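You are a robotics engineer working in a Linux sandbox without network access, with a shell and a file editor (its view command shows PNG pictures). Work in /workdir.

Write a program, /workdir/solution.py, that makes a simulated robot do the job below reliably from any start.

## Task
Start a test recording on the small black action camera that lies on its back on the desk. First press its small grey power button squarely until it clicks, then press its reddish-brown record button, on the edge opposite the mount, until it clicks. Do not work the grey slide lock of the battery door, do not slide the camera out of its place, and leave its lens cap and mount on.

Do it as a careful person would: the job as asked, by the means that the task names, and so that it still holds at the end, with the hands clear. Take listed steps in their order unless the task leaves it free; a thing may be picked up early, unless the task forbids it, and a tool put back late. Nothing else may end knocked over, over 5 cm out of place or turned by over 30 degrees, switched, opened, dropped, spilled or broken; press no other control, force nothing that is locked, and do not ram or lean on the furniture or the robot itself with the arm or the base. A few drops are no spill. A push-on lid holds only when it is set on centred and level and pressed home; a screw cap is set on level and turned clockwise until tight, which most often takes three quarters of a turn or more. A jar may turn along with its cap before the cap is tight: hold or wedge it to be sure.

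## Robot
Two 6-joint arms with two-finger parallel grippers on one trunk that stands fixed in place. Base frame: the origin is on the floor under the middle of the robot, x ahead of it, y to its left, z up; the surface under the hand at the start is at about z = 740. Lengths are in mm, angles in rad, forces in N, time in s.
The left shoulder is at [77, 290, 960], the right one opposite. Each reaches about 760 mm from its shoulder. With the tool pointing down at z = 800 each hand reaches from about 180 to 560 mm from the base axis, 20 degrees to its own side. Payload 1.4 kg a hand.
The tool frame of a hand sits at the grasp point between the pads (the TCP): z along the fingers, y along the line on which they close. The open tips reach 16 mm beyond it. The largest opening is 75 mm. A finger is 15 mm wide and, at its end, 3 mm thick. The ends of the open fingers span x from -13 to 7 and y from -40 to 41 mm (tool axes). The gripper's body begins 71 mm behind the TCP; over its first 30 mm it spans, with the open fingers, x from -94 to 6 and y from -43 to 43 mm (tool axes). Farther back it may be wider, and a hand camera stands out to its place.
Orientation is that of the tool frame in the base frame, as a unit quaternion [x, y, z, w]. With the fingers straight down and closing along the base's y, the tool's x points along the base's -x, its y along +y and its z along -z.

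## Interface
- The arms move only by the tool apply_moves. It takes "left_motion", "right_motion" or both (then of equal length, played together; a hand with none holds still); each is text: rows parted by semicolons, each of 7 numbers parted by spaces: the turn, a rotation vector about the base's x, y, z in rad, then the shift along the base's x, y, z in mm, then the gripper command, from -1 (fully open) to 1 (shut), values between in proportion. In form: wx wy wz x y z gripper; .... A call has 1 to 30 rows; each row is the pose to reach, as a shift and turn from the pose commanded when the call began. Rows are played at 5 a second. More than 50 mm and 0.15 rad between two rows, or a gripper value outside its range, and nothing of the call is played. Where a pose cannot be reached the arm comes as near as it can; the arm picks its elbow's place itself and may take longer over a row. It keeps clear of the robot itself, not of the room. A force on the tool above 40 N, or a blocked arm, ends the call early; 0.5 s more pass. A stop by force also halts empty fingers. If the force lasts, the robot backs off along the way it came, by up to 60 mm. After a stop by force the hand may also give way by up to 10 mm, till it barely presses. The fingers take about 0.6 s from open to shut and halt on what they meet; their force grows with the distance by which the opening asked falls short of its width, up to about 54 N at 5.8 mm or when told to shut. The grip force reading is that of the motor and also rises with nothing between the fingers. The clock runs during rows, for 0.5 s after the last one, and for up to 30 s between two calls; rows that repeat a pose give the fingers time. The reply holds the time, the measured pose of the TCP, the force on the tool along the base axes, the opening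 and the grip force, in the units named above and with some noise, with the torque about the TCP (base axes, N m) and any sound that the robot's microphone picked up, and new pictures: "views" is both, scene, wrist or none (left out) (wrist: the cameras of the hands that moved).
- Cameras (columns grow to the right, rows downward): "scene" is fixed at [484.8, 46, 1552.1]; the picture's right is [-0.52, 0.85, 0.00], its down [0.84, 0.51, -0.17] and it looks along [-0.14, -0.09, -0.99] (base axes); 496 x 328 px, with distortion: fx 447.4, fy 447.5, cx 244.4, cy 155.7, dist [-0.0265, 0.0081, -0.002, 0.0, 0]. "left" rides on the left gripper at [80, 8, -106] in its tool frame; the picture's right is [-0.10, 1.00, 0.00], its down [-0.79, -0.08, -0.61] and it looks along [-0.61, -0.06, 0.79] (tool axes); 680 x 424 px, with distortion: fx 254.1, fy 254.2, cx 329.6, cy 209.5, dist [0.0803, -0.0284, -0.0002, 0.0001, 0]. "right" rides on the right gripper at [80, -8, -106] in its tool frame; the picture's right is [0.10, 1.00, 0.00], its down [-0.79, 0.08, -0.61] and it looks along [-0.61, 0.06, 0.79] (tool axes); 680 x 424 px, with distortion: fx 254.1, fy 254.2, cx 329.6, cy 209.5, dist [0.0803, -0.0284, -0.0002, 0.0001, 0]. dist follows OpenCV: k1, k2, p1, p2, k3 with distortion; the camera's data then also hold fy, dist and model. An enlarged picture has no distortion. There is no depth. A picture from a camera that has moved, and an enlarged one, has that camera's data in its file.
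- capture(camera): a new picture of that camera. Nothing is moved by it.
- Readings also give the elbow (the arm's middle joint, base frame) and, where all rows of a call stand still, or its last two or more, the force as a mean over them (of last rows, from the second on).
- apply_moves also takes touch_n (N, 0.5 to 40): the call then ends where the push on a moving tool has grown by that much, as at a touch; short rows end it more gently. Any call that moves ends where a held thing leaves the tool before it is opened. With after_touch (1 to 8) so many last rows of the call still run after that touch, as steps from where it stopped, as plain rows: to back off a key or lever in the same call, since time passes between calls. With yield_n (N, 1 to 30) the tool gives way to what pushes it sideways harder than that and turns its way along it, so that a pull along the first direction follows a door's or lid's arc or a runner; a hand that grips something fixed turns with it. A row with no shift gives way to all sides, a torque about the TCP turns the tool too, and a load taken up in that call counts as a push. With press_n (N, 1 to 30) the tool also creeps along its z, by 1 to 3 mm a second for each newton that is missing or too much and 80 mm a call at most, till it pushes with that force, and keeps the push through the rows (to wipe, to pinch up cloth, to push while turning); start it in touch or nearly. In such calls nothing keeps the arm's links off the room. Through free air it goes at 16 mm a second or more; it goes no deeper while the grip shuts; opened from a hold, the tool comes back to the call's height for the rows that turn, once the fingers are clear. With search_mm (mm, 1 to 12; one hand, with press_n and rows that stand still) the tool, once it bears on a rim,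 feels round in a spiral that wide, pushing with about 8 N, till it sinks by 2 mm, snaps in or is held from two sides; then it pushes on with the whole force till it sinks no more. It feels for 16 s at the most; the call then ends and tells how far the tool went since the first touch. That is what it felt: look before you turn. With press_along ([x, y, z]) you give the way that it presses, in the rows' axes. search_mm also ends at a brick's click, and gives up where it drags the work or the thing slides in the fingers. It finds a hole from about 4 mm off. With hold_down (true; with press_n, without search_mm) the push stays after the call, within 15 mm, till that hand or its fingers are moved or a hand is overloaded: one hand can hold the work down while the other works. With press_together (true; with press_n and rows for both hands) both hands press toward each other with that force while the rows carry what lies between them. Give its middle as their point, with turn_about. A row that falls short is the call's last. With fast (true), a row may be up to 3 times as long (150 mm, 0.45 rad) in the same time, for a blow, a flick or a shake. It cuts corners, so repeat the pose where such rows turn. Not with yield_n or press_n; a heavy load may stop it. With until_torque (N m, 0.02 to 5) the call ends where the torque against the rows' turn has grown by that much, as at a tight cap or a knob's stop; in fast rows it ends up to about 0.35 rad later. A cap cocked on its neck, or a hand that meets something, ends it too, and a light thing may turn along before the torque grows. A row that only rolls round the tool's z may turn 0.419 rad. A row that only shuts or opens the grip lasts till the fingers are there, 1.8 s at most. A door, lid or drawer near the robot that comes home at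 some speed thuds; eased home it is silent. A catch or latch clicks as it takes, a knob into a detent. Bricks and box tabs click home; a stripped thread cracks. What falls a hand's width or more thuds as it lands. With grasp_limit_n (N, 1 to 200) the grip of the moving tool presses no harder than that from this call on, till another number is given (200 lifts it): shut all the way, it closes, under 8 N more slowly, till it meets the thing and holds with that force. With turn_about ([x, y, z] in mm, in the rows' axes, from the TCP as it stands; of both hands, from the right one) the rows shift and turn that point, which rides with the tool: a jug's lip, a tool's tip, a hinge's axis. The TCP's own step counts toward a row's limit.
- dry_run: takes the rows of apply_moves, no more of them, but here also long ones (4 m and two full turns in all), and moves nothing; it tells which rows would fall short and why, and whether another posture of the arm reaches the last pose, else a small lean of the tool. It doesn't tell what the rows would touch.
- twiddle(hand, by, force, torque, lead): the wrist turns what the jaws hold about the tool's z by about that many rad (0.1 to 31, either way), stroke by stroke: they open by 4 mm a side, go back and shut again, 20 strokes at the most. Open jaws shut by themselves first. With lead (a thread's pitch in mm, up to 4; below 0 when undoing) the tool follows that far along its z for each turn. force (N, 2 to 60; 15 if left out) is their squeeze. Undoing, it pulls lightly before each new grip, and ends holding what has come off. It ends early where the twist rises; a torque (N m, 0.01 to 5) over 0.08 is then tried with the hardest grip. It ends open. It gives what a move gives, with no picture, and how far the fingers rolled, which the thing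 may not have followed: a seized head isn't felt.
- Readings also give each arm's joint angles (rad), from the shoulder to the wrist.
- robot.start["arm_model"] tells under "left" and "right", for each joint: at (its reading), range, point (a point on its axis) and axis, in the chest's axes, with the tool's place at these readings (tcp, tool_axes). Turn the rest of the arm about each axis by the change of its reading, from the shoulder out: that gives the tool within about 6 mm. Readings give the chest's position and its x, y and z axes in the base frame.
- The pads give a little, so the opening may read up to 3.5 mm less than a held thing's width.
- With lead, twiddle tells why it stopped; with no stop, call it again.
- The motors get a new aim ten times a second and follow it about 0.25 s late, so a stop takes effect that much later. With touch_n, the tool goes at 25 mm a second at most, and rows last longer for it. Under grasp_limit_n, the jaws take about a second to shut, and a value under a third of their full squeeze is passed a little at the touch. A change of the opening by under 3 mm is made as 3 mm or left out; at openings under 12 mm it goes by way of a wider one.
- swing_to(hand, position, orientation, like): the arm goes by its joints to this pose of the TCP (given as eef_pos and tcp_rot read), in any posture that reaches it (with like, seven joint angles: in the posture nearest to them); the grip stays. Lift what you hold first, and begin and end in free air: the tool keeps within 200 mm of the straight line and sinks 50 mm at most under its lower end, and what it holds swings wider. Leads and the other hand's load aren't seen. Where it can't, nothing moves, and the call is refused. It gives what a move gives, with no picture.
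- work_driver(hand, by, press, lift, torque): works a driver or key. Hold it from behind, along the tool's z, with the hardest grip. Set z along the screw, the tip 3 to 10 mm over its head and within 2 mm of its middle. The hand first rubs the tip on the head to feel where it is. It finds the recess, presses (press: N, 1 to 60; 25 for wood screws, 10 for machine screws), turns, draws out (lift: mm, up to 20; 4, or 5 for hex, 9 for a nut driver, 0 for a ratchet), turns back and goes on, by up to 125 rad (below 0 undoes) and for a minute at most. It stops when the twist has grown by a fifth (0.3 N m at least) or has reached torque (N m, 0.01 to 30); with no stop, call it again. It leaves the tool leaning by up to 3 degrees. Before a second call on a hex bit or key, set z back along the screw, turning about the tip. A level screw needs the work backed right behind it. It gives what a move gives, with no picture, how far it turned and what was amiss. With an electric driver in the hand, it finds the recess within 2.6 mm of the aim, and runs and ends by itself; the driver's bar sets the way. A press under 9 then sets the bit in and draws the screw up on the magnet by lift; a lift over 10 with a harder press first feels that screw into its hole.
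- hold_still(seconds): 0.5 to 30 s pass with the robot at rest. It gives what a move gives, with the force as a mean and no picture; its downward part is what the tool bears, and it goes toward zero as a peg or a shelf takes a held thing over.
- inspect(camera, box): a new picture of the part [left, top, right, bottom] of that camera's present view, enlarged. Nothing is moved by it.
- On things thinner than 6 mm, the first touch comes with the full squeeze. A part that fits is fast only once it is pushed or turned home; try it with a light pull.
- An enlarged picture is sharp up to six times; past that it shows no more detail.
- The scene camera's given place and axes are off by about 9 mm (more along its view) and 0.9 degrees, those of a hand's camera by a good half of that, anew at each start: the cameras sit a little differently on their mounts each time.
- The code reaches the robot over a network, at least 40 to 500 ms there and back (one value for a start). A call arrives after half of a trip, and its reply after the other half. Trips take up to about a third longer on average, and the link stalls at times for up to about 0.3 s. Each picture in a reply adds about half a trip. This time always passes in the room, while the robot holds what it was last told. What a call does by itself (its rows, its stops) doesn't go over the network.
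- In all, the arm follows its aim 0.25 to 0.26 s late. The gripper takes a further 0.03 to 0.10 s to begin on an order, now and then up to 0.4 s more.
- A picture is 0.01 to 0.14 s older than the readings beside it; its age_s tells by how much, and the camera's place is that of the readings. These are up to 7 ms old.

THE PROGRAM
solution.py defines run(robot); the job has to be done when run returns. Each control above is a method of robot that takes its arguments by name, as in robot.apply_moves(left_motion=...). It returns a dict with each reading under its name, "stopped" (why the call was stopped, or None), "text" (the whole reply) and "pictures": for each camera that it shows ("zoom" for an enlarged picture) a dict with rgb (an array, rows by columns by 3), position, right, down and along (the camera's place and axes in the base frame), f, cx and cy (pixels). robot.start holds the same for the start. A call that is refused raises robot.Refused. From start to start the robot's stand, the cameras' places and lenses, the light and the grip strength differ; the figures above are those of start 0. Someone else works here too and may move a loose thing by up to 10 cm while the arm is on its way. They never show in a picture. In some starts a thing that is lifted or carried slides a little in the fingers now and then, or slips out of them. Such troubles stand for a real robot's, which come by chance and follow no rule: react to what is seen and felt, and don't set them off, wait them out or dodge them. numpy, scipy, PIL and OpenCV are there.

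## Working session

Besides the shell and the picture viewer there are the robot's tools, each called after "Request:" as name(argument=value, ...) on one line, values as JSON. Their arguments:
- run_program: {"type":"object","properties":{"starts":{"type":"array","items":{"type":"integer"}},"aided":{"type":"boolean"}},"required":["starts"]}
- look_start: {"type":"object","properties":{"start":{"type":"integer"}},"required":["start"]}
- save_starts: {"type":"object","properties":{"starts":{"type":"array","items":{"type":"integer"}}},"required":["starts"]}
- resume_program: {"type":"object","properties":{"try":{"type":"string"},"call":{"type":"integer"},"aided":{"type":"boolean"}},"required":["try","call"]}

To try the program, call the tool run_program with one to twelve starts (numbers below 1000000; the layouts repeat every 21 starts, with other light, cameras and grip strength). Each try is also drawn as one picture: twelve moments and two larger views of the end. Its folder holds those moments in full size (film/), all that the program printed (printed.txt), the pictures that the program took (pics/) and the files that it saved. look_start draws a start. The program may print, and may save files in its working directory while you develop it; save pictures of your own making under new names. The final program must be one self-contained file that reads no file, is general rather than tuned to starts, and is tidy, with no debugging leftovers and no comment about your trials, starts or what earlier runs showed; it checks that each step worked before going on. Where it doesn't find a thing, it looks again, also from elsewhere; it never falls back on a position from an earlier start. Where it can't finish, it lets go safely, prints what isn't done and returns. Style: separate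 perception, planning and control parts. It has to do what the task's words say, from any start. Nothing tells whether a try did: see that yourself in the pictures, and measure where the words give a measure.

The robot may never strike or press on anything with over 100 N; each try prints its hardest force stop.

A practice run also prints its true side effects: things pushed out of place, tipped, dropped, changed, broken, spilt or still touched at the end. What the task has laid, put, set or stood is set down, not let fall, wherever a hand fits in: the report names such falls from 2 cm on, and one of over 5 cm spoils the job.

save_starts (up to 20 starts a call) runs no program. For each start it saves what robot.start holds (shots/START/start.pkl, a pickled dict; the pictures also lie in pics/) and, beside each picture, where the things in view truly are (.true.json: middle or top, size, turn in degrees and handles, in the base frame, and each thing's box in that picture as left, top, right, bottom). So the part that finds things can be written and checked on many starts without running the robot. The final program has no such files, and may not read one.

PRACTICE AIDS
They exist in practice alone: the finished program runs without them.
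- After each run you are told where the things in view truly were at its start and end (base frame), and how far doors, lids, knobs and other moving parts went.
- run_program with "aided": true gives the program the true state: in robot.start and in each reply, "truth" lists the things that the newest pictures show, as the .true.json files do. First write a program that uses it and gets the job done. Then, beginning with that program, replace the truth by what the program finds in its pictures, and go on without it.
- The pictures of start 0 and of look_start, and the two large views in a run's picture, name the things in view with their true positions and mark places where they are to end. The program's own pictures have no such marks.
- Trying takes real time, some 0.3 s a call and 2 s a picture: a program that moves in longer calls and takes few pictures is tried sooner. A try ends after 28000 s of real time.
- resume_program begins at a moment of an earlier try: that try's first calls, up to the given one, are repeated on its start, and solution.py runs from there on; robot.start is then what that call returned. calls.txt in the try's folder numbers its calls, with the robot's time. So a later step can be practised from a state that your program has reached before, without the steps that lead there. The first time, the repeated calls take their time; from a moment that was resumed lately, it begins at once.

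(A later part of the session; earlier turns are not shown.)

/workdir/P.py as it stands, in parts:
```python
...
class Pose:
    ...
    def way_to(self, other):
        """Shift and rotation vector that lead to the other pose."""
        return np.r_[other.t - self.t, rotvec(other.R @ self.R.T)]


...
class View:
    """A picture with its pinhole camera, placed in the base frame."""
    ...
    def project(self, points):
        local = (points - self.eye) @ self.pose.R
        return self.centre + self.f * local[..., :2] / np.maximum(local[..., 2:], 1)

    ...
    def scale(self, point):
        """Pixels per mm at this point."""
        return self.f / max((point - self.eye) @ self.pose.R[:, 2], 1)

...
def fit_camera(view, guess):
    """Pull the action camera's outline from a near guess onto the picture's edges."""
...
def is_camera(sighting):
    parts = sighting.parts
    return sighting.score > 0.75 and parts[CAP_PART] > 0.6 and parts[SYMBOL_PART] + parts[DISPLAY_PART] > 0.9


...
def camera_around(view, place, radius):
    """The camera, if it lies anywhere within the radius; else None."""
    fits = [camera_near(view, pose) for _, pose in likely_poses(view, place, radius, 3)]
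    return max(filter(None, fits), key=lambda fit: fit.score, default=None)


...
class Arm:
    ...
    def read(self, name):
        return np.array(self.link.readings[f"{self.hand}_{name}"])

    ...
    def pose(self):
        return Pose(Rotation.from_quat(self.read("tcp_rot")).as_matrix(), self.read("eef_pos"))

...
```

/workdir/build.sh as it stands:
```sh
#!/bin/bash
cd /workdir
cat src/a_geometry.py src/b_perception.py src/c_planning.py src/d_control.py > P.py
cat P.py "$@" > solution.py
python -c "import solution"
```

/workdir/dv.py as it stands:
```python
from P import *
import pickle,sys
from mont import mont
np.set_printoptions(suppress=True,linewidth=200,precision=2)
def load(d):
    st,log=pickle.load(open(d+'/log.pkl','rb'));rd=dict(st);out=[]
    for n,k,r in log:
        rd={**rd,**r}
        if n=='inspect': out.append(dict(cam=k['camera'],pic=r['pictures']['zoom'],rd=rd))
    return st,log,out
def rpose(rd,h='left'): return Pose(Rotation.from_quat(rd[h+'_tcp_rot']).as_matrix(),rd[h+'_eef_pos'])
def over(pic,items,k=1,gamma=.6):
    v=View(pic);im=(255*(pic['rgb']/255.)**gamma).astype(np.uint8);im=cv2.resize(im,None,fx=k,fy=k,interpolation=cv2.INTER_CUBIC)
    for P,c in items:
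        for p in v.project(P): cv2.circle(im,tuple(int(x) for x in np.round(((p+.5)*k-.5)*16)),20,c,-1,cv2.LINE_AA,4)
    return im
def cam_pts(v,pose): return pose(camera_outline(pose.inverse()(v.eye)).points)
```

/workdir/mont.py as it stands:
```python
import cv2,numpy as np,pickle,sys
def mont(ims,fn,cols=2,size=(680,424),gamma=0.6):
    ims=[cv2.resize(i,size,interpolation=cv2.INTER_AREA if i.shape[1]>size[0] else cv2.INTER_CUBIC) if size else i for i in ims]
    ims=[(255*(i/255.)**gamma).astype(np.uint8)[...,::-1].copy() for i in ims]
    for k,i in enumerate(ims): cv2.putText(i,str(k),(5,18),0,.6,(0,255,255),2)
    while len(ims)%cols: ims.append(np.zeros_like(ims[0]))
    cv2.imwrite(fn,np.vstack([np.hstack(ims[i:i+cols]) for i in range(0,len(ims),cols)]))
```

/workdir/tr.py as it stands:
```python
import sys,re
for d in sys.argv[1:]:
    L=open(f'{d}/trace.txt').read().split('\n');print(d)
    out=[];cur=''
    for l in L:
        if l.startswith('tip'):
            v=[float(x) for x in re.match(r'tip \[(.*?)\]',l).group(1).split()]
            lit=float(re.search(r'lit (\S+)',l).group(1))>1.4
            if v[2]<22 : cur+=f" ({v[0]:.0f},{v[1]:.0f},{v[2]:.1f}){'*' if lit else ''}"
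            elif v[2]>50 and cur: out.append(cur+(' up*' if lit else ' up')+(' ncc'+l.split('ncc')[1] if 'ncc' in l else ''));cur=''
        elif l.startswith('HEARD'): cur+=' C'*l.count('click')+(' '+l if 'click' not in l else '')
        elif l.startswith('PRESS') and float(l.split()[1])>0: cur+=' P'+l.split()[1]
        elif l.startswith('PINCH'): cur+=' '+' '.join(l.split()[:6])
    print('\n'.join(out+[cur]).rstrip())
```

Request:
run_program(starts=[2,5,1,10,11,3], aided=true)

```text
start 2: the program ran to its end; ended at 122 s after 92 calls; force stops 0; side effects: camera was pushed out of place; picture: runs/019_start2/film.png
truly, at the start (base frame, mm): black lens cap middle [533.0, 26.0, 771.0], turned -3.0 degrees; black storage case zip middle [620.0, -245.0, 767.0], slid to 0.0 (shut 104.0, open 0.0); action camera middle [549.0, 34.0, 757.0], turned -3.0 degrees; fitted adhesive base middle [552.0, 88.0, 758.0], turned -6.0 degrees; mount buckle middle [553.0, 81.0, 757.0], turned to 0.0 degrees (shut 0.0, open 50.0); tilting camera mount middle [551.0, 66.0, 756.0], turned -3.0 degrees; mount thumb screw middle [574.0, 68.0, 757.0], turned to 0.0 degrees (shut 0.0, open 180.0); housing buckle middle [695.0, -131.0, 757.0], turned to 0.0 degrees (shut 0.0, open -50.0); housing thumb screw middle [700.0, -105.0, 757.0], turned to 0.0 degrees (shut 0.0, open 180.0); black storage case middle [693.0, -284.0, 758.0], turned -80.0 degrees; contents leaflet middle [714.0, -227.0, 740.0], its own corners [[662.0, -189.0, 740.0], [661.0, -263.0, 740.0], [766.0, -264.0, 740.0], [767.0, -190.0, 741.0]], 100% lying open; steel pin middle [701.0, -322.0, 747.0], turned -70.0 degrees; grey lens cloth middle [728.0, -122.0, 741.0], its own corners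 [[678.0, -53.0, 741.0], [672.0, -186.0, 743.0], [777.0, -191.0, 742.0], [784.0, -57.0, 741.0]], 100% lying open; clear cloth sleeve middle [728.0, -117.0, 741.0]; clear dive housing middle [732.0, -112.0, 764.0], turned -78.0 degrees; housing latch middle [731.0, -69.0, 754.0], turned to -0.0 degrees (shut 0.0, open 80.0)
truly, at the end (base frame, mm): camera power button middle [603.0, 126.0, 768.0], slid to -0.0 (shut 0.0, open 1.0); camera record button middle [586.0, 97.0, 752.0], slid to -0.0 (shut 0.0, open 1.0); black lens cap middle [562.0, 123.0, 771.0], turned -22.0 degrees; black storage case zip middle [620.0, -245.0, 767.0], slid to 0.0 (shut 104.0, open 0.0); fitted adhesive base middle [600.0, 175.0, 758.0], turned -25.0 degrees; action camera middle [580.0, 125.0, 757.0], turned -22.0 degrees; mount buckle middle [599.0, 169.0, 757.0], turned to 0.1 degrees (shut 0.0, open 50.0); tilting camera mount middle [592.0, 155.0, 756.0], turned -22.0 degrees; parcel scale tare button middle [634.0, 365.0, 759.0], slid to -0.0 (shut 0.0, open 2.0); mount thumb screw middle [615.0, 149.0, 757.0], turned to 0.0 degrees (shut 0.0, open 180.0); battery door slide lock middle [614.0, 121.0, 766.0], slid to 0.0 (shut 0.0, open 5.0)
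truly, parts that move: black storage case zip slides from 104 (shut) to 0 (open) mm: 0 at the start, 0 to 0 on the way, 0 at the end; mount buckle turns from 0 (shut) to 50 (open) degrees: 0 at the start, 0 to 0.1 on the way, 0.1 at the end; mount thumb screw turns from 0 (shut) to 180 (open) degrees: 0 at the start, 0 to 0 on the way, 0 at the end; housing buckle turns from 0 (shut) to -50 (open) degrees: 0 at the start, 0 to 0 on the way, 0 at the end; housing thumb screw turns from 0 (shut) to 180 (open) degrees: 0 at the start, 0 to 0 on the way, 0 at the end; housing latch turns from 0 (shut) to 80 (open) degrees: -0 at the start, -0 to -0 on the way, -0 at the end; parcel scale tare button slides from 0 (shut) to 2 (open) mm: -0 at the start, -0 to -0 on the way, -0 at the end; camera power button slides from 0 (shut) to 1 (open) mm: -0 at the start, -0 to 1.2 on the way, -0 at the end
moved by 30 90 -20
recording True

start 5: the program ran to its end; ended at 132 s after 107 calls; force stops 0; side effects: camera was pushed out of place; picture: runs/019_start5/film.png
truly, at the start (base frame, mm): black storage case zip middle [620.0, -245.0, 767.0], slid to 0.0 (shut 104.0, open 0.0); black lens cap middle [533.0, 26.0, 771.0], turned -3.0 degrees; fitted adhesive base middle [552.0, 88.0, 758.0], turned -6.0 degrees; mount buckle middle [553.0, 81.0, 757.0], turned to 0.0 degrees (shut 0.0, open 50.0); tilting camera mount middle [551.0, 66.0, 756.0], turned -3.0 degrees; action camera middle [549.0, 34.0, 757.0], turned -3.0 degrees; mount thumb screw middle [574.0, 68.0, 757.0], turned to 0.0 degrees (shut 0.0, open 180.0); housing buckle middle [695.0, -131.0, 757.0], turned to 0.0 degrees (shut 0.0, open -50.0); black storage case middle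 [693.0, -284.0, 758.0], turned -80.0 degrees; housing thumb screw middle [700.0, -105.0, 757.0], turned to 0.0 degrees (shut 0.0, open 180.0); contents leaflet middle [714.0, -227.0, 740.0], its own corners [[662.0, -189.0, 740.0], [661.0, -263.0, 740.0], [766.0, -264.0, 740.0], [767.0, -190.0, 741.0]], 100% lying open; steel pin middle [701.0, -322.0, 747.0], turned -70.0 degrees; grey lens cloth middle [728.0, -122.0, 741.0], its own corners [[678.0, -53.0, 741.0], [672.0, -186.0, 743.0], [777.0, -191.0, 742.0], [784.0, -57.0, 741.0]], 100% lying open; clear cloth sleeve middle [728.0, -117.0, 741.0]; blue storage case zip middle [685.0, 107.0, 766.0], slid to 104.0 (shut 104.0, open 0.0); clear dive housing middle [732.0, -112.0, 764.0], turned -78.0 degrees
truly, at the end (base frame, mm): camera power button middle [557.0, -49.0, 768.0], slid to -0.0 (shut 0.0, open 1.0); camera record button middle [543.0, -79.0, 752.0], slid to -0.0 (shut 0.0, open 1.0); black lens cap middle [517.0, -55.0, 771.0], turned -18.0 degrees; black storage case zip middle [620.0, -245.0, 767.0], slid to 0.0 (shut 104.0, open 0.0); action camera middle [534.0, -51.0, 757.0], turned -18.0 degrees; parcel scale tare button middle [634.0, 365.0, 759.0], slid to -0.0 (shut 0.0, open 2.0); camera battery door middle [567.0, -62.0, 754.0], turned to 0.2 degrees (shut 0.0, open 90.0); battery door slide lock middle [569.0, -53.0, 766.0], slid to -0.0 (shut 0.0, open 5.0); tilting camera mount middle [544.0, -21.0, 756.0], turned -18.0 degrees; mount thumb screw middle [567.0, -25.0, 757.0], turned to 0.0 degrees (shut 0.0, open 180.0); mount buckle middle [550.0, -7.0, 757.0], turned to 0.0 degrees (shut 0.0, open 50.0); fitted adhesive base middle [550.0, 0.0, 758.0], turned -21.0 degrees
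truly, parts that move: black storage case zip slides from 104 (shut) to 0 (open) mm: 0 at the start, 0 to 0 on the way, 0 at the end; mount buckle turns from 0 (shut) to 50 (open) degrees: 0 at the start, 0 to 0 on the way, 0 at the end; mount thumb screw turns from 0 (shut) to 180 (open) degrees: 0 at the start, 0 to 0 on the way, 0 at the end; housing buckle turns from 0 (shut) to -50 (open) degrees: 0 at the start, 0 to 0 on the way, 0 at the end; housing thumb screw turns from 0 (shut) to 180 (open) degrees: 0 at the start, 0 to 0 on the way, 0 at the end; blue storage case zip slides from 104 (shut) to 0 (open) mm: 104 at the start, 104 to 104 on the way, 104 at the end; parcel scale tare button slides from 0 (shut) to 2 (open) mm: -0 at the start, -0 to -0 on the way, -0 at the end; camera power button slides from 0 (shut) to 1 (open) mm: -0 at the start, -0 to 1.2 on the way, -0 at the end
moved by -20 -95 -15
recording True

start 1: the program ran to its end; ended at 415 s after 278 calls; force stops 0; side effects: camera was pushed out of place; picture: runs/019_start1/film.png
truly, at the start (base frame, mm): camera power button middle [570.0, 92.0, 768.0], slid to -0.0 (shut 0.0, open 1.0); camera record button middle [565.0, 59.0, 752.0], slid to -0.0 (shut 0.0, open 1.0); black lens cap middle [533.0, 76.0, 771.0], turned -3.0 degrees; fitted adhesive base middle [552.0, 138.0, 758.0], turned -6.0 degrees; mount buckle middle [553.0, 131.0, 757.0], turned to 0.0 degrees (shut 0.0, open 50.0); tilting camera mount middle [551.0, 116.0, 756.0], turned -3.0 degrees; action camera middle [549.0, 84.0, 757.0], turned -3.0 degrees; mount thumb screw middle [574.0, 118.0, 757.0], turned to 0.0 degrees (shut 0.0, open 180.0); blue storage case zip middle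 [685.0, 157.0, 766.0], slid to 104.0 (shut 104.0, open 0.0); black storage case zip middle [620.0, -195.0, 767.0], slid to 0.0 (shut 104.0, open 0.0); parcel scale tare button middle [634.0, 415.0, 759.0], slid to -0.0 (shut 0.0, open 2.0); blue storage case lid middle [754.0, 204.0, 799.0], turned to -0.0 degrees (shut 0.0, open 180.0); blue storage case middle [753.0, 204.0, 758.0], turned -94.0 degrees; housing buckle middle [695.0, -81.0, 757.0], turned to 0.0 degrees (shut 0.0, open -50.0); housing thumb screw middle [700.0, -55.0, 757.0], turned to 0.0 degrees (shut 0.0, open 180.0); housing latch middle [731.0, -19.0, 754.0], turned to -0.0 degrees (shut 0.0, open 80.0)
truly, at the end (base frame, mm): camera power button middle [638.0, 77.0, 768.0], slid to -0.0 (shut 0.0, open 1.0); black storage case zip middle [620.0, -195.0, 767.0], slid to 0.0 (shut 104.0, open 0.0); parcel scale tare button middle [634.0, 415.0, 759.0], slid to -0.0 (shut 0.0, open 2.0); fitted adhesive base middle [612.0, 119.0, 758.0], turned 4.0 degrees; mount buckle middle [614.0, 113.0, 757.0], turned to 0.1 degrees (shut 0.0, open 50.0); tilting camera mount middle [615.0, 98.0, 756.0], turned 7.0 degrees; black lens cap middle [604.0, 55.0, 771.0], turned 7.0 degrees; mount thumb screw middle [637.0, 103.0, 757.0], turned to 0.0 degrees (shut 0.0, open 180.0)
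truly, parts that move: camera power button slides from 0 (shut) to 1 (open) mm: -0 at the start, -0 to 1.2 on the way, -0 at the end; camera record button slides from 0 (shut) to 1 (open) mm: -0 at the start, -0 to 1.2 on the way, -0 at the end; mount buckle turns from 0 (shut) to 50 (open) degrees: 0 at the start, 0 to 0.1 on the way, 0.1 at the end; mount thumb screw turns from 0 (shut) to 180 (open) degrees: 0 at the start, 0 to 0 on the way, 0 at the end; blue storage case zip slides from 104 (shut) to 0 (open) mm: 104 at the start, 104 to 104 on the way, 104 at the end; black storage case zip slides from 104 (shut) to 0 (open) mm: 0 at the start, 0 to 0 on the way, 0 at the end; parcel scale tare button slides from 0 (shut) to 2 (open) mm: -0 at the start, -0 to -0 on the way, -0 at the end; blue storage case lid turns from 0 (shut) to 180 (open) degrees: -0 at the start, -0 to -0 on the way, -0 at the end
moved by 65 -20 10
Setback: the camera is no longer where it was
Setback: the camera is no longer where it was
Setback: the camera is no longer where it was
Setback: the camera is no longer where it was
Setback: the camera is no longer where it was
Setback: the camera is no longer where it was
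Setback: the camera is no longer where it was
Setback: the camera is no longer where it was
Setback: the camera is no longer where it was
Setback: the camera is no longer where it was
recording False

start 10: the program ran to its end; ended at 111 s after 104 calls; force stops 0; side effects: camera was pushed out of place; picture: runs/019_start10/film.png
truly, at the start (base frame, mm): camera power button middle [570.0, 92.0, 768.0], slid to -0.0 (shut 0.0, open 1.0); black lens cap middle [533.0, 76.0, 771.0], turned -3.0 degrees; fitted adhesive base middle [552.0, 138.0, 758.0], turned -6.0 degrees; mount buckle middle [553.0, 131.0, 757.0], turned to 0.0 degrees (shut 0.0, open 50.0); tilting camera mount middle [551.0, 116.0, 756.0], turned -3.0 degrees; action camera middle [549.0, 84.0, 757.0], turned -3.0 degrees; mount thumb screw middle [574.0, 118.0, 757.0], turned to 0.0 degrees (shut 0.0, open 180.0); black storage case zip middle [620.0, -195.0, 767.0], slid to 0.0 (shut 104.0, open 0.0); blue storage case zip middle [685.0, 157.0, 766.0], slid to 104.0 (shut 104.0, open 0.0); housing buckle middle [695.0, -81.0, 757.0], turned to 0.0 degrees (shut 0.0, open -50.0); parcel scale tare button middle [634.0, 415.0, 759.0], slid to -0.0 (shut 0.0, open 2.0); housing thumb screw middle [700.0, -55.0, 757.0], turned to 0.0 degrees (shut 0.0, open 180.0); black storage case middle [693.0, -234.0, 758.0], turned -80.0 degrees; contents leaflet middle [714.0, -177.0, 740.0], its own corners [[662.0, -139.0, 740.0], [661.0, -213.0, 740.0], [766.0, -214.0, 740.0], [767.0, -140.0, 741.0]], 100% lying open
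truly, at the end (base frame, mm): camera power button middle [472.0, 116.0, 768.0], slid to -0.0 (shut 0.0, open 1.0); camera record button middle [479.0, 83.0, 752.0], slid to -0.0 (shut 0.0, open 1.0); fitted adhesive base middle [438.0, 152.0, 758.0], turned 15.0 degrees; mount buckle middle [442.0, 146.0, 757.0], turned to 0.0 degrees (shut 0.0, open 50.0); tilting camera mount middle [445.0, 132.0, 756.0], turned 18.0 degrees; mount thumb screw middle [466.0, 141.0, 757.0], turned to 0.0 degrees (shut 0.0, open 180.0); black lens cap middle [443.0, 88.0, 771.0], turned 18.0 degrees; battery door slide lock middle [484.0, 120.0, 766.0], slid to -0.0 (shut 0.0, open 5.0); action camera middle [455.0, 101.0, 757.0], turned 18.0 degrees; camera battery door middle [488.0, 111.0, 754.0], turned to 0.2 degrees (shut 0.0, open 90.0); black storage case zip middle [620.0, -195.0, 767.0], slid to 0.0 (shut 104.0, open 0.0); parcel scale tare button middle [634.0, 415.0, 759.0], slid to -0.0 (shut 0.0, open 2.0)
truly, parts that move: camera power button slides from 0 (shut) to 1 (open) mm: -0 at the start, -0 to 1.2 on the way, -0 at the end; mount buckle turns from 0 (shut) to 50 (open) degrees: 0 at the start, 0 to 0 on the way, 0 at the end; mount thumb screw turns from 0 (shut) to 180 (open) degrees: 0 at the start, 0 to 0 on the way, 0 at the end; black storage case zip slides from 104 (shut) to 0 (open) mm: 0 at the start, 0 to 0 on the way, 0 at the end; blue storage case zip slides from 104 (shut) to 0 (open) mm: 104 at the start, 104 to 104 on the way, 104 at the end; housing buckle turns from 0 (shut) to -50 (open) degrees: 0 at the start, 0 to 0 on the way, 0 at the end; parcel scale tare button slides from 0 (shut) to 2 (open) mm: -0 at the start, -0 to -0 on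 the way, -0 at the end; housing thumb screw turns from 0 (shut) to 180 (open) degrees: 0 at the start, 0 to 0 on the way, 0 at the end
moved by -95 20 20
recording True

start 11: the program ran to its end; ended at 147 s after 108 calls; force stops 0; side effects: camera was pushed out of place; picture: runs/019_start11/film.png
truly, at the start (base frame, mm): black lens cap middle [533.0, 26.0, 771.0], turned -3.0 degrees; fitted adhesive base middle [552.0, 88.0, 758.0], turned -6.0 degrees; mount buckle middle [553.0, 81.0, 757.0], turned to 0.0 degrees (shut 0.0, open 50.0); tilting camera mount middle [551.0, 66.0, 756.0], turned -3.0 degrees; action camera middle [549.0, 34.0, 757.0], turned -3.0 degrees; mount thumb screw middle [574.0, 68.0, 757.0], turned to 0.0 degrees (shut 0.0, open 180.0); blue storage case zip middle [685.0, 107.0, 766.0], slid to 104.0 (shut 104.0, open 0.0); housing buckle middle [695.0, -131.0, 757.0], turned to 0.0 degrees (shut 0.0, open -50.0); housing thumb screw middle [700.0, -105.0, 757.0], turned to 0.0 degrees (shut 0.0, open 180.0)
truly, at the end (base frame, mm): camera power button middle [510.0, -29.0, 768.0], slid to -0.0 (shut 0.0, open 1.0); camera record button middle [489.0, -55.0, 752.0], slid to -0.0 (shut 0.0, open 1.0); black lens cap middle [469.0, -25.0, 771.0], turned -32.0 degrees; black storage case zip middle [620.0, -245.0, 767.0], slid to 0.0 (shut 104.0, open 0.0); action camera middle [487.0, -26.0, 757.0], turned -32.0 degrees; camera battery door middle [516.0, -45.0, 754.0], turned to 0.2 degrees (shut 0.0, open 90.0); battery door slide lock middle [520.0, -36.0, 766.0], slid to -0.0 (shut 0.0, open 5.0); parcel scale tare button middle [634.0, 365.0, 759.0], slid to -0.0 (shut 0.0, open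 2.0); fitted adhesive base middle [515.0, 20.0, 758.0], turned -35.0 degrees; mount buckle middle [513.0, 13.0, 757.0], turned to 0.0 degrees (shut 0.0, open 50.0); tilting camera mount middle [504.0, 1.0, 756.0], turned -32.0 degrees; mount thumb screw middle [525.0, -8.0, 757.0], turned to 0.0 degrees (shut 0.0, open 180.0); black storage case middle [693.0, -284.0, 758.0], turned -80.0 degrees
truly, parts that move: mount buckle turns from 0 (shut) to 50 (open) degrees: 0 at the start, 0 to 0 on the way, 0 at the end; mount thumb screw turns from 0 (shut) to 180 (open) degrees: 0 at the start, 0 to 0 on the way, 0 at the end; blue storage case zip slides from 104 (shut) to 0 (open) mm: 104 at the start, 104 to 104 on the way, 104 at the end; housing buckle turns from 0 (shut) to -50 (open) degrees: 0 at the start, 0 to 0 on the way, 0 at the end; housing thumb screw turns from 0 (shut) to 180 (open) degrees: 0 at the start, 0 to 0 on the way, 0 at the end; parcel scale tare button slides from 0 (shut) to 2 (open) mm: -0 at the start, -0 to -0 on the way, -0 at the end; camera power button slides from 0 (shut) to 1 (open) mm: -0 at the start, -0 to 1.2 on the way, -0 at the end; camera record button slides from 0 (shut) to 1 (open) mm: -0 at the start, -0 to 1.2 on the way, -0 at the end
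moved by -70 -70 -30
Setback: the camera is no longer where it was
recording True

start 3: the program ran to its end; ended at 155 s after 112 calls; force stops 0; side effects: camera was pushed out of place; picture: runs/019_start3/film.png
truly, at the start (base frame, mm): camera power button middle [520.0, 42.0, 768.0], slid to -0.0 (shut 0.0, open 1.0); camera record button middle [515.0, 9.0, 752.0], slid to -0.0 (shut 0.0, open 1.0); fitted adhesive base middle [502.0, 88.0, 758.0], turned -6.0 degrees; mount buckle middle [503.0, 81.0, 757.0], turned to 0.0 degrees (shut 0.0, open 50.0); black lens cap middle [483.0, 26.0, 771.0], turned -3.0 degrees; tilting camera mount middle [501.0, 66.0, 756.0], turned -3.0 degrees; action camera middle [499.0, 34.0, 757.0], turned -3.0 degrees; mount thumb screw middle [524.0, 68.0, 757.0], turned to 0.0 degrees (shut 0.0, open 180.0); camera battery door middle [533.0, 31.0, 754.0], turned to 0.2 degrees (shut 0.0, open 90.0); black storage case zip middle [570.0, -245.0, 767.0], slid to 0.0 (shut 104.0, open 0.0); blue storage case zip middle [635.0, 107.0, 766.0], slid to 104.0 (shut 104.0, open 0.0); housing buckle middle [645.0, -131.0, 757.0], turned to 0.0 degrees (shut 0.0, open -50.0); parcel scale tare button middle [584.0, 365.0, 759.0], slid to -0.0 (shut 0.0, open 2.0); housing thumb screw middle [650.0, -105.0, 757.0], turned to 0.0 degrees (shut 0.0, open 180.0); black storage case middle [643.0, -284.0, 758.0], turned -80.0 degrees; blue storage case lid middle [704.0, 154.0, 799.0], turned to -0.0 degrees (shut 0.0, open 180.0)
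truly, at the end (base frame, mm): camera power button middle [568.0, -23.0, 768.0], slid to -0.0 (shut 0.0, open 1.0); camera record button middle [563.0, -57.0, 752.0], slid to -0.0 (shut 0.0, open 1.0); black storage case zip middle [570.0, -245.0, 767.0], slid to 0.0 (shut 104.0, open 0.0); parcel scale tare button middle [584.0, 365.0, 759.0], slid to -0.0 (shut 0.0, open 2.0); black lens cap middle [531.0, -41.0, 771.0], turned -1.0 degrees; black storage case middle [643.0, -284.0, 758.0], turned -80.0 degrees; steel pin middle [651.0, -322.0, 747.0], turned -70.0 degrees; action camera middle [547.0, -32.0, 757.0], turned -1.0 degrees; fitted adhesive base middle [547.0, 22.0, 758.0], turned -4.0 degrees; contents leaflet middle [664.0, -227.0, 740.0], its own corners [[612.0, -189.0, 740.0], [611.0, -263.0, 740.0], [716.0, -264.0, 740.0], [717.0, -190.0, 741.0]], 100% lying open; mount buckle middle [549.0, 15.0, 757.0], turned to 0.0 degrees (shut 0.0, open 50.0); housing buckle middle [645.0, -131.0, 757.0], turned to 0.0 degrees (shut 0.0, open -50.0); thumb screw middle [607.0, -536.0, 747.0], turned -60.0 degrees; blue storage case zip middle [635.0, 107.0, 766.0], slid to 104.0 (shut 104.0, open 0.0); tilting camera mount middle [547.0, 0.0, 756.0], turned -1.0 degrees; battery door slide lock middle [580.0, -24.0, 766.0], slid to -0.0 (shut 0.0, open 5.0)
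truly, parts that move: camera power button slides from 0 (shut) to 1 (open) mm: -0 at the start, -0 to 1.2 on the way, -0 at the end; camera record button slides from 0 (shut) to 1 (open) mm: -0 at the start, -0 to 1.2 on the way, -0 at the end; mount buckle turns from 0 (shut) to 50 (open) degrees: 0 at the start, 0 to 0 on the way, 0 at the end; mount thumb screw turns from 0 (shut) to 180 (open) degrees: 0 at the start, 0 to 0 on the way, 0 at the end; camera battery door turns from 0 (shut) to 90 (open) degrees: 0.2 at the start, 0.2 to 0.2 on the way, 0.2 at the end; black storage case zip slides from 104 (shut) to 0 (open) mm: 0 at the start, 0 to 0 on the way, 0 at the end; blue storage case zip slides from 104 (shut) to 0 (open) mm: 104 at the start, 104 to 104 on the way, 104 at the end; housing buckle turns from 0 (shut) to -50 (open) degrees: 0 at the start, 0 to 0 on the way, 0 at the end
moved by 45 -70 0
Setback: the camera is no longer where it was
recording True
```

```bash
cd /workdir && python tr.py runs/019_*; for d in runs/019_*; do echo $d; grep -h -E "AIM|SEARCH|MOVED|FINGERS" $d/trace.txt | tr '\n' ' '; echo; done
```

```text
runs/019_start1
 (-1,0,20.8) (1,-0,17.8) (1,-0,16.4) (0,-0,9.7) (2,-1,9.0) (-1,0,2.3) (1,-0,0.3) C PINCH 25 w 45.8 f 25.4 up
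 (0,-0,17.3) (1,1,9.5) (2,0,7.1) (-1,0,2.6) C P5.5 (-2,1,-1.4)* up*
 (-0,1,18.4)* (-0,0,15.1)* (2,-0,10.0) up* ncc 0.93
 (0,1,17.0)* (2,-0,14.5) up* ncc 0.93
 (-0,0,21.0)* (2,-0,16.5)* up* ncc 0.93
 (2,-1,21.9)* (-0,-0,16.9)* (-0,0,15.1) up* ncc 0.83
 (-1,-0,15.4)* up* ncc 0.92
 (1,0,21.5)* (1,-0,16.3)* (1,-0,10.4) up* ncc 0.90
 (0,-1,20.5)* (0,-1,15.4)* (3,-1,11.5) up* ncc 0.75
 (0,1,20.0)* (-1,2,14.1)* (-0,0,12.1) up* ncc 0.75
 (2,-1,21.2)* (1,-0,17.4)* (0,0,16.4)* up* ncc 0.77
 (-0,0,15.7) (1,-0,9.2)
runs/019_start10
 (-2,2,17.6) (1,0,15.3) (2,-0,10.8) (-1,0,4.3) (-1,-0,-0.2) C PINCH 25 w 45.9 f 21.7 up
 (1,-2,18.8) (-1,0,10.3) (1,-1,7.3) (2,-0,4.4) (0,1,2.6) C P5.5 (-0,1,-1.3)* up*
 (0,-0,19.6)* (1,-1,17.6)* (0,-1,16.0)* (1,-0,10.3)* (0,-1,7.2)* (0,-1,3.9)* (1,-1,2.1)* (-1,0,-1.3)* C PINCH 5 w 46.2 f 6.2 up* ncc 0.20
runs/019_start11
 (-0,0,21.2) (-1,0,17.4) (-0,-0,15.2) (1,1,10.5)* (-1,1,3.4)* (0,1,1.9)* (-0,1,-0.5)* C PINCH 25 w 45.9 f 20.7 up
 (-2,-4,10.2) (1,0,6.6) (-1,-0,3.4) C P5.5 up*
 (-0,-2,19.3)* (-0,1,17.6)* (-1,-1,13.0)* (0,2,8.5)* (1,2,4.5)* (0,0,-0.0)* C PINCH 5 w 46.2 f 3.9 up* ncc 0.19
runs/019_start2
 (1,0,21.9)* (0,-0,17.1)* (-0,0,13.9)* (-0,-0,6.6)* (-1,0,1.0) C PINCH 25 w 45.8 f 22.7 up
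 (-3,-1,13.8) (-0,0,10.2) (1,0,6.3) (1,0,4.2) C P5.5 (-1,0,-1.6)* up*
 (-3,-0,18.3)* (0,-0,15.2)* (-2,-0,6.6)* (0,0,1.9)* (-0,0,0.7)* C PINCH 5 w 46.0 f 6.7 up* ncc 0.20
runs/019_start3
 (0,-0,20.2) (-0,-1,16.5) (2,-0,12.6) (0,0,5.3) (0,0,1.5) (-0,-0,-0.4) C PINCH 25 w 45.8 f 21.9 C up
 (-1,1,15.6) (1,0,11.9) (0,-0,8.5) (1,-1,5.9) (-2,0,0.3) C P5.5 up*
 (1,1,21.5)* (1,1,19.0)* (0,0,15.8)* (1,-0,8.6)* (2,0,6.8)* (1,0,3.0)* (2,1,3.2)* (0,-0,-1.3)* C PINCH 5 w 46.0 f 9.6 up* ncc 0.21
runs/019_start5
 (-0,-0,19.2) (0,-0,17.7) (-2,0,11.9)* (2,0,8.4)* (3,-1,7.2)* (0,-0,2.7)* (0,0,1.0)* C PINCH 25 w 45.9 f 21.1 up
 (0,-0,16.3) (-0,0,11.8) (1,1,8.8) (-1,-1,2.0)* C P5.5 (-2,-0,1.4)* up*
 (-1,-1,20.5)* (-1,1,14.5)* (-1,-0,7.1)* (-1,-0,0.9)* C PINCH 5 w 46.1 f 7.2 up* ncc 0.18
runs/019_start1
SEARCH [546.9  90.7 762.3] FINGERS [ 1.   5.6 -2. ] [-0.3  0.9  0.3] AIM left 24 [549.4  82.3 772.4] MOVED FINGERS [ 0.8  5.6 -1.5] [-0.3  0.7  0.4] AIM left 26 [615.   61.7 770. ] AIM left 42 [618.2  66.7 772.7] AIM left 42 [616.9  64.1 772.7] AIM left 42 [616.7  64.1 772.8] AIM left 42 [616.9  64.2 772.6] AIM left 42 [616.8  64.1 773.2] AIM left 42 [616.8  64.  772.5] AIM left 42 [616.8  64.  772.8] AIM left 42 [616.7  63.7 772.7] AIM left 42 [616.7  63.8 772.7] AIM left 42 [616.8  63.9 772.9] 
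runs/019_start10
SEARCH [550.7  86.  771.4] FINGERS [  1.9  -0.2 -10.5] [ 0.8  0.8 -0.1] AIM left 26 [540.8  79.7 773.8] MOVED FINGERS [  2.1  -0.2 -10.1] [ 0.8  1.  -0.2] AIM left 3 [456.5  96.  776.6] AIM left 20 [449.9  94.2 774.8] 
runs/019_start11
SEARCH [557.8  45.1 763.6] FINGERS [1.4 3.9 0.1] [0.1 1.2 0.3] AIM left 32 [548.2  30.1 768.5] MOVED FINGERS [1.3 3.9 0.6] [-0.   1.1  0.3] SEARCH [495.6 -14.8 763.5] FINGERS [-0.6 -1.   8.3] [0.2 1.3 0.3] AIM right 4 [488.2 -25.2 759. ] AIM right 3 [486.8 -25.6 758.3] AIM right 20 [490.9 -26.9 761.2] 
runs/019_start2
SEARCH [557.5  29.7 760.1] FINGERS [-8.9 -0.7 -4.1] [ 0.6  0.5 -0.4] AIM left 32 [553.8  34.2 773.3] MOVED FINGERS [-9.1 -0.8 -3.6] [ 0.7  0.4 -0.5] AIM left 16 [576.6 132.  768.8] AIM left 26 [583.6 121.3 771.6] 
runs/019_start3
SEARCH [490.4  18.8 762.9] FINGERS [ 2.9 -4.6 -7.8] [ 0.2  0.8 -0.1] AIM left 22 [495.3  20.7 775.9] MOVED FINGERS [ 2.9 -4.6 -7.4] [0.1 0.6 0.1] AIM left 26 [547.4 -44.7 782.3] AIM left 24 [547.5 -47.5 781.2] FINGERS [-1.1 -4.9  6.3] [-0.2  0.9  0.3] AIM right 24 [551.3 -33.8 764.4] 
runs/019_start5
SEARCH [553.2  32.6 770.9] FINGERS [-7.1 -4.6  1.9] [0.3 1.  0.2] AIM left 32 [555.2  16.7 773.5] MOVED FINGERS [-7.  -4.6  2.2] [0.4 1.  0.1] SEARCH [538.5 -53.4 770.4] FINGERS [1.3 2.4 0. ] [-0.3  1.2  0.3] AIM right 10 [532.7 -49.  766.6] AIM right 22 [531.4 -50.6 765.9] 
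```

```bash
cd /workdir && ./build.sh && cat > replay.py <<'E'
"""Replay a logged try through the present code as far as its calls agree; collects the failed tracks."""
from dv import *
import P
def fails(d):
    st,log=pickle.load(open(d+'/log.pkl','rb'))
    L=open(d+'/trace.txt').read()
    return st,log
E
python - <<'E'
import sys; sys.path.insert(0,'/workdir')
from dv import *
# track pictures are the inspects with a small box; refit each from the previous good pose
ims=[]
for d in ('019_start1','019_start3','019_start11','019_start5'):
    st,log,out=load('runs/'+d)
    cam=None;n=0
    for i,o in enumerate(out):
        if o['cam']=='scene': continue
        v=View(o['pic'])
        if cam is not None:
            s=fit_camera(v,cam)
            if is_camera(s): cam=s.pose; continue
        c=v.pose(np.array([0,0,1.]))-v.eye; place=v.eye+c*(770-v.eye[2])/c[2]
        s2=camera_around(v,place,120) if (cam is None or v.scale(place)<3.6) else None
        if s2: cam=s2.pose; continue
        if cam is None or v.scale(cam.t)<3.6 or np.linalg.norm(v.project(cam.t)-v.size/2)>60: continue
        print(d,i,'%.2f'%s.score,np.array(s.parts),cam.way_to(s.pose)[:3],np.degrees(cam.way_to(s.pose)[3:]))
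        n+=1
        if n<=(3 if d=='019_start1' else 1): ims.append(over(o['pic'],[(cam_pts(v,s.pose),(0,255,0))],gamma=1))
mont(ims,'pics/z.png',cols=3,size=(540,337))
E
```

```text
019_start1 31 0.34 [0.4  0.25 0.41 0.42 0.  ] [-13.42  -3.84   8.9 ] [3.2  9.61 2.72]
019_start1 32 0.26 [0.27 0.25 0.28 0.33 0.  ] [ 4.4   0.81 -1.6 ] [-1.05 -1.96  3.32]
019_start1 33 0.37 [0.62 0.3  0.39 0.42 0.05] [-13.25  -3.24   6.22] [1.94 4.5  2.41]
019_start1 34 0.38 [0.65 0.2  0.46 0.43 0.  ] [-14.42  -3.87   6.54] [1.96 4.43 3.81]
019_start1 35 0.39 [0.55 0.2  0.29 0.57 0.33] [-20.57  -5.74   9.22] [5.1  4.42 4.63]
019_start1 36 0.40 [0.45 0.6  0.31 0.41 0.38] [-20.12  -5.09   8.5 ] [4.08 3.08 5.18]
019_start1 37 0.38 [0.59 0.3  0.2  0.57 0.3 ] [-1.62 -2.41  2.23] [ 1.29 -0.07 -2.31]
019_start1 38 0.40 [0.67 0.25 0.16 0.67 0.33] [ 3.43 -1.74  1.4 ] [ 0.91 -2.58 -4.23]
019_start1 40 0.31 [0.46 0.15 0.39 0.33 0.04] [ 7.17 -0.12 -3.84] [-2.78 -0.85  0.95]
019_start1 41 0.35 [0.28 0.15 0.52 0.39 0.15] [11.3   2.54 -7.24] [-3.95 -7.21 -3.57]
019_start1 42 0.35 [0.39 0.25 0.42 0.33 0.24] [-7.53 -2.24  6.12] [1.37 0.72 3.08]
019_start1 43 0.36 [0.57 0.3  0.41 0.38 0.  ] [-12.82  -3.19   5.84] [2.2  4.98 2.46]
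019_start1 44 0.39 [0.71 0.25 0.32 0.47 0.29] [-17.51  -4.34   8.09] [2.44 5.32 5.54]
019_start1 45 0.39 [0.68 0.3  0.48 0.36 0.05] [-12.56  -3.55   5.67] [1.71 3.83 2.68]
019_start1 46 0.39 [0.8  0.15 0.3  0.49 0.29] [-15.19  -5.59   6.35] [2.18 2.83 3.57]
019_start1 47 0.52 [0.68 0.55 0.22 0.76 0.52] [-1.99  1.76  2.46] [-0.31  0.47 -6.03]
019_start1 48 0.55 [0.88 0.37 0.22 0.78 0.67] [-2.79  1.82  2.53] [-0.98  0.34 -6.06]
019_start1 50 0.28 [0.15 0.2  0.41 0.33 0.19] [ 9.97  1.27 -6.72] [-4.81 -6.31 -3.5 ]
019_start1 51 0.30 [0.3  0.25 0.47 0.26 0.04] [ 5.39  0.27 -3.74] [-0.92 -2.74  0.77]
019_start1 52 0.29 [0.3  0.25 0.43 0.29 0.04] [ 4.59  1.03 -2.66] [ 0.1  -2.2   1.21]
019_start1 53 0.38 [0.62 0.25 0.41 0.44 0.05] [-13.34  -3.58   6.26] [2.11 4.93 2.72]
019_start1 54 0.37 [0.53 0.2  0.26 0.53 0.29] [-16.31  -4.32   7.34] [5.45 3.7  4.45]
019_start1 55 0.33 [0.47 0.45 0.24 0.44 0.11] [-5.83 -2.97  3.5 ] [ 4.6   0.75 -1.16]
019_start1 56 0.52 [0.87 0.31 0.18 0.8  0.59] [-2.74  1.37  2.67] [-1.32 -0.12 -9.02]
019_start1 58 0.29 [0.38 0.1  0.29 0.41 0.11] [ 8.15  0.26 -3.57] [-5.68 -1.11  0.87]
019_start1 59 0.31 [0.23 0.15 0.48 0.3  0.22] [10.58  1.72 -6.78] [-3.71 -7.03 -3.35]
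019_start1 60 0.29 [0.23 0.2  0.37 0.38 0.05] [ 6.83  0.57 -4.13] [ 0.98 -3.04  1.8 ]
019_start1 61 0.37 [0.48 0.3  0.47 0.4  0.  ] [-11.15  -3.13   4.98] [2.26 4.88 1.69]
019_start1 62 0.41 [0.87 0.35 0.32 0.45 0.29] [-17.93  -4.83   8.1 ] [2.66 4.96 6.52]
019_start1 63 0.40 [0.65 0.2  0.36 0.49 0.29] [-15.7  -4.4   7.1] [1.9  4.42 5.19]
019_start1 64 0.39 [0.47 0.35 0.22 0.59 0.33] [-15.28  -5.26   6.54] [5.13 2.4  4.07]
019_start1 65 0.38 [0.46 0.6  0.24 0.42 0.38] [-18.36  -6.06   7.48] [4.05 2.44 4.6 ]
019_start1 66 0.50 [0.8  0.33 0.14 0.84 0.48] [-3.21  0.6   2.77] [-0.84 -0.03 -7.42]
019_start1 68 0.30 [0.41 0.15 0.42 0.28 0.04] [ 6.16 -0.21 -3.39] [-1.62 -3.05  0.69]
019_start1 69 0.34 [0.27 0.2  0.47 0.4  0.19] [11.15  1.18 -6.38] [-3.66 -7.07 -3.68]
019_start1 70 0.34 [0.31 0.1  0.53 0.35 0.19] [11.46  2.07 -6.34] [-2.47 -6.68 -2.87]
019_start1 71 0.39 [0.63 0.25 0.43 0.42 0.1 ] [-13.89  -3.97   6.56] [2.23 4.87 3.04]
019_start1 72 0.40 [0.63 0.3  0.44 0.43 0.1 ] [-14.33  -3.59   6.51] [2.27 4.3  3.78]
019_start1 73 0.40 [0.73 0.35 0.3  0.47 0.29] [-16.6   -4.35   7.31] [2.25 4.53 5.57]
019_start1 74 0.39 [0.53 0.45 0.22 0.54 0.24] [-15.55  -4.28   7.02] [4.47 2.13 4.05]
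019_start1 75 0.42 [0.47 0.3  0.2  0.65 0.44] [-10.3   -6.83   4.5 ] [ 2.05 -0.51 -1.29]
019_start1 77 0.33 [0.46 0.2  0.3  0.4  0.19] [ 5.41 -0.33 -1.69] [-2.06 -1.99  2.21]
019_start1 78 0.30 [0.35 0.2  0.49 0.24 0.04] [ 6.99  1.37 -4.  ] [-1.49 -3.22  0.33]
019_start1 79 0.31 [0.29 0.   0.45 0.31 0.24] [-7.52 -2.42  6.34] [0.84 1.1  1.11]
019_start1 80 0.36 [0.57 0.3  0.43 0.37 0.  ] [-12.66  -3.05   5.71] [2.31 5.32 2.28]
019_start1 81 0.37 [0.68 0.3  0.41 0.4  0.  ] [-12.    -3.66   5.35] [2.04 3.75 2.09]
019_start1 82 0.44 [0.77 0.45 0.33 0.51 0.32] [-20.49  -4.48   9.26] [3.78 5.07 9.77]
019_start1 83 0.40 [0.46 0.5  0.23 0.53 0.38] [-19.29  -5.68   8.16] [4.46 3.06 5.02]
019_start1 84 0.46 [0.67 0.25 0.22 0.73 0.43] [-10.09  -6.53   4.18] [3.15 0.   5.58]
019_start1 85 0.51 [0.67 0.27 0.25 0.76 0.59] [-1.54  0.91  2.59] [ -0.89  -1.24 -10.79]
019_start1 88 0.31 [0.27 0.2  0.46 0.28 0.19] [11.12  1.61 -7.03] [-4.02 -7.11 -3.9 ]
019_start1 89 0.30 [0.46 0.1  0.39 0.33 0.04] [ 6.62  1.79 -2.81] [-0.65 -4.61  0.72]
019_start1 90 0.35 [0.52 0.25 0.45 0.36 0.  ] [-11.59  -3.2    5.15] [2.49 4.8  2.16]
019_start1 91 0.40 [0.8  0.25 0.3  0.49 0.29] [-16.87  -4.3    8.02] [2.15 4.66 5.94]
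019_start1 92 0.40 [0.67 0.4  0.26 0.51 0.29] [-15.08  -4.08   7.  ] [5.15 2.51 4.01]
019_start1 93 0.40 [0.69 0.3  0.31 0.44 0.48] [-16.1   -4.73   6.6 ] [2.73 2.01 3.65]
019_start1 94 0.41 [0.8  0.3  0.14 0.65 0.33] [-0.42 -2.41  1.96] [ 0.39 -1.08 -3.39]
019_start1 96 0.34 [0.46 0.15 0.43 0.36 0.05] [ 7.71 -0.42 -4.38] [ 1.6  -5.84  0.74]
019_start1 97 0.32 [0.3  0.15 0.51 0.29 0.15] [11.53  1.93 -6.29] [-3.26 -6.99 -2.89]
019_start1 98 0.30 [0.34 0.3  0.43 0.27 0.04] [ 5.49  1.81 -3.4 ] [ 0.05 -2.19  1.03]
019_start1 99 0.35 [0.48 0.25 0.41 0.4  0.  ] [-12.69  -3.65   6.15] [2.97 5.74 2.57]
019_start1 100 0.38 [0.62 0.25 0.41 0.44 0.05] [-12.76  -3.56   6.02] [2.29 5.29 3.09]
019_start1 101 0.41 [0.8  0.35 0.34 0.45 0.29] [-17.2   -4.26   7.81] [2.38 4.61 6.07]
019_start1 102 0.30 [0.48 0.2  0.34 0.31 0.07] [ 7.2   0.4  -2.49] [-1.4  -3.93 -6.95]
019_start1 103 0.42 [0.48 0.3  0.31 0.65 0.22] [-4.87  0.25  2.96] [-0.53 -0.17 -7.57]
019_start1 104 0.39 [0.76 0.25 0.2  0.57 0.26] [-7.05 -3.68  3.36] [ 0.88 -1.71 -1.05]
019_start1 106 0.29 [0.38 0.15 0.44 0.28 0.  ] [ 4.86 -0.73 -3.51] [-1.43 -2.18  1.3 ]
019_start1 107 0.24 [0.16 0.1  0.42 0.27 0.04] [ 9.95  2.21 -6.66] [-2.58 -5.12 -2.31]
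019_start1 108 0.28 [0.28 0.15 0.38 0.33 0.12] [-1.85 -0.07  2.51] [-7.18  0.06 -1.13]
019_start1 109 0.36 [0.57 0.25 0.39 0.42 0.05] [-13.17  -3.49   6.15] [2.02 4.67 2.62]
019_start1 110 0.38 [0.53 0.2  0.28 0.53 0.29] [-16.99  -4.91   7.85] [5.65 4.22 5.04]
019_start1 111 0.41 [0.87 0.15 0.4  0.45 0.29] [-15.63  -4.2    6.81] [2.3  3.26 4.06]
019_start1 112 0.38 [0.73 0.15 0.32 0.47 0.29] [-14.64  -4.71   6.21] [2.38 2.78 3.03]
019_start1 113 0.41 [0.67 0.28 0.16 0.66 0.37] [-3.86  0.24  3.33] [-0.59  0.09 -8.6 ]
019_start1 115 0.33 [0.31 0.2  0.51 0.26 0.19] [11.78  0.97 -7.62] [-3.66 -7.66 -3.35]
019_start1 116 0.32 [0.35 0.1  0.49 0.33 0.04] [10.13  1.51 -6.43] [-1.56 -6.65 -2.  ]
019_start1 117 0.32 [0.34 0.05 0.5  0.31 0.19] [-8.58 -2.98  6.43] [0.24 0.99 1.29]
019_start1 118 0.37 [0.52 0.25 0.43 0.44 0.  ] [-12.    -3.38   5.7 ] [2.4  4.6  2.27]
019_start1 119 0.43 [0.73 0.35 0.36 0.51 0.29] [-16.27  -4.65   7.17] [2.3 4.4 5.7]
019_start1 120 0.38 [0.43 0.5  0.27 0.53 0.19] [-4.56  1.2   2.8 ] [-0.06 -0.64 -6.49]
019_start1 122 0.71 [0.8  0.45 0.5  0.9  0.93] [-0.01 -1.03  0.51] [ 1.41 -1.55 -1.86]
019_start11 40 0.87 [0.87 1.   1.   0.87 0.5 ] [ 0.2  -0.93  0.1 ] [-0.77 -2.14 -0.52]
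019_start11 41 0.87 [0.9  1.   0.98 0.87 0.5 ] [ 0.47 -1.25  0.12] [-0.65 -2.2  -0.54]
019_start11 42 0.85 [0.85 1.   0.98 0.85 0.5 ] [ 0.09 -1.21  0.04] [-0.57 -2.17 -0.57]
019_start5 32 0.74 [0.72 0.25 0.77 0.83 0.95] [-0.49 -0.26 -0.52] [-0.24  3.28 -1.3 ]
019_start5 33 0.67 [0.56 0.2  0.75 0.79 1.  ] [-0.49 -0.39 -1.8 ] [-0.89  3.46 -0.94]
```

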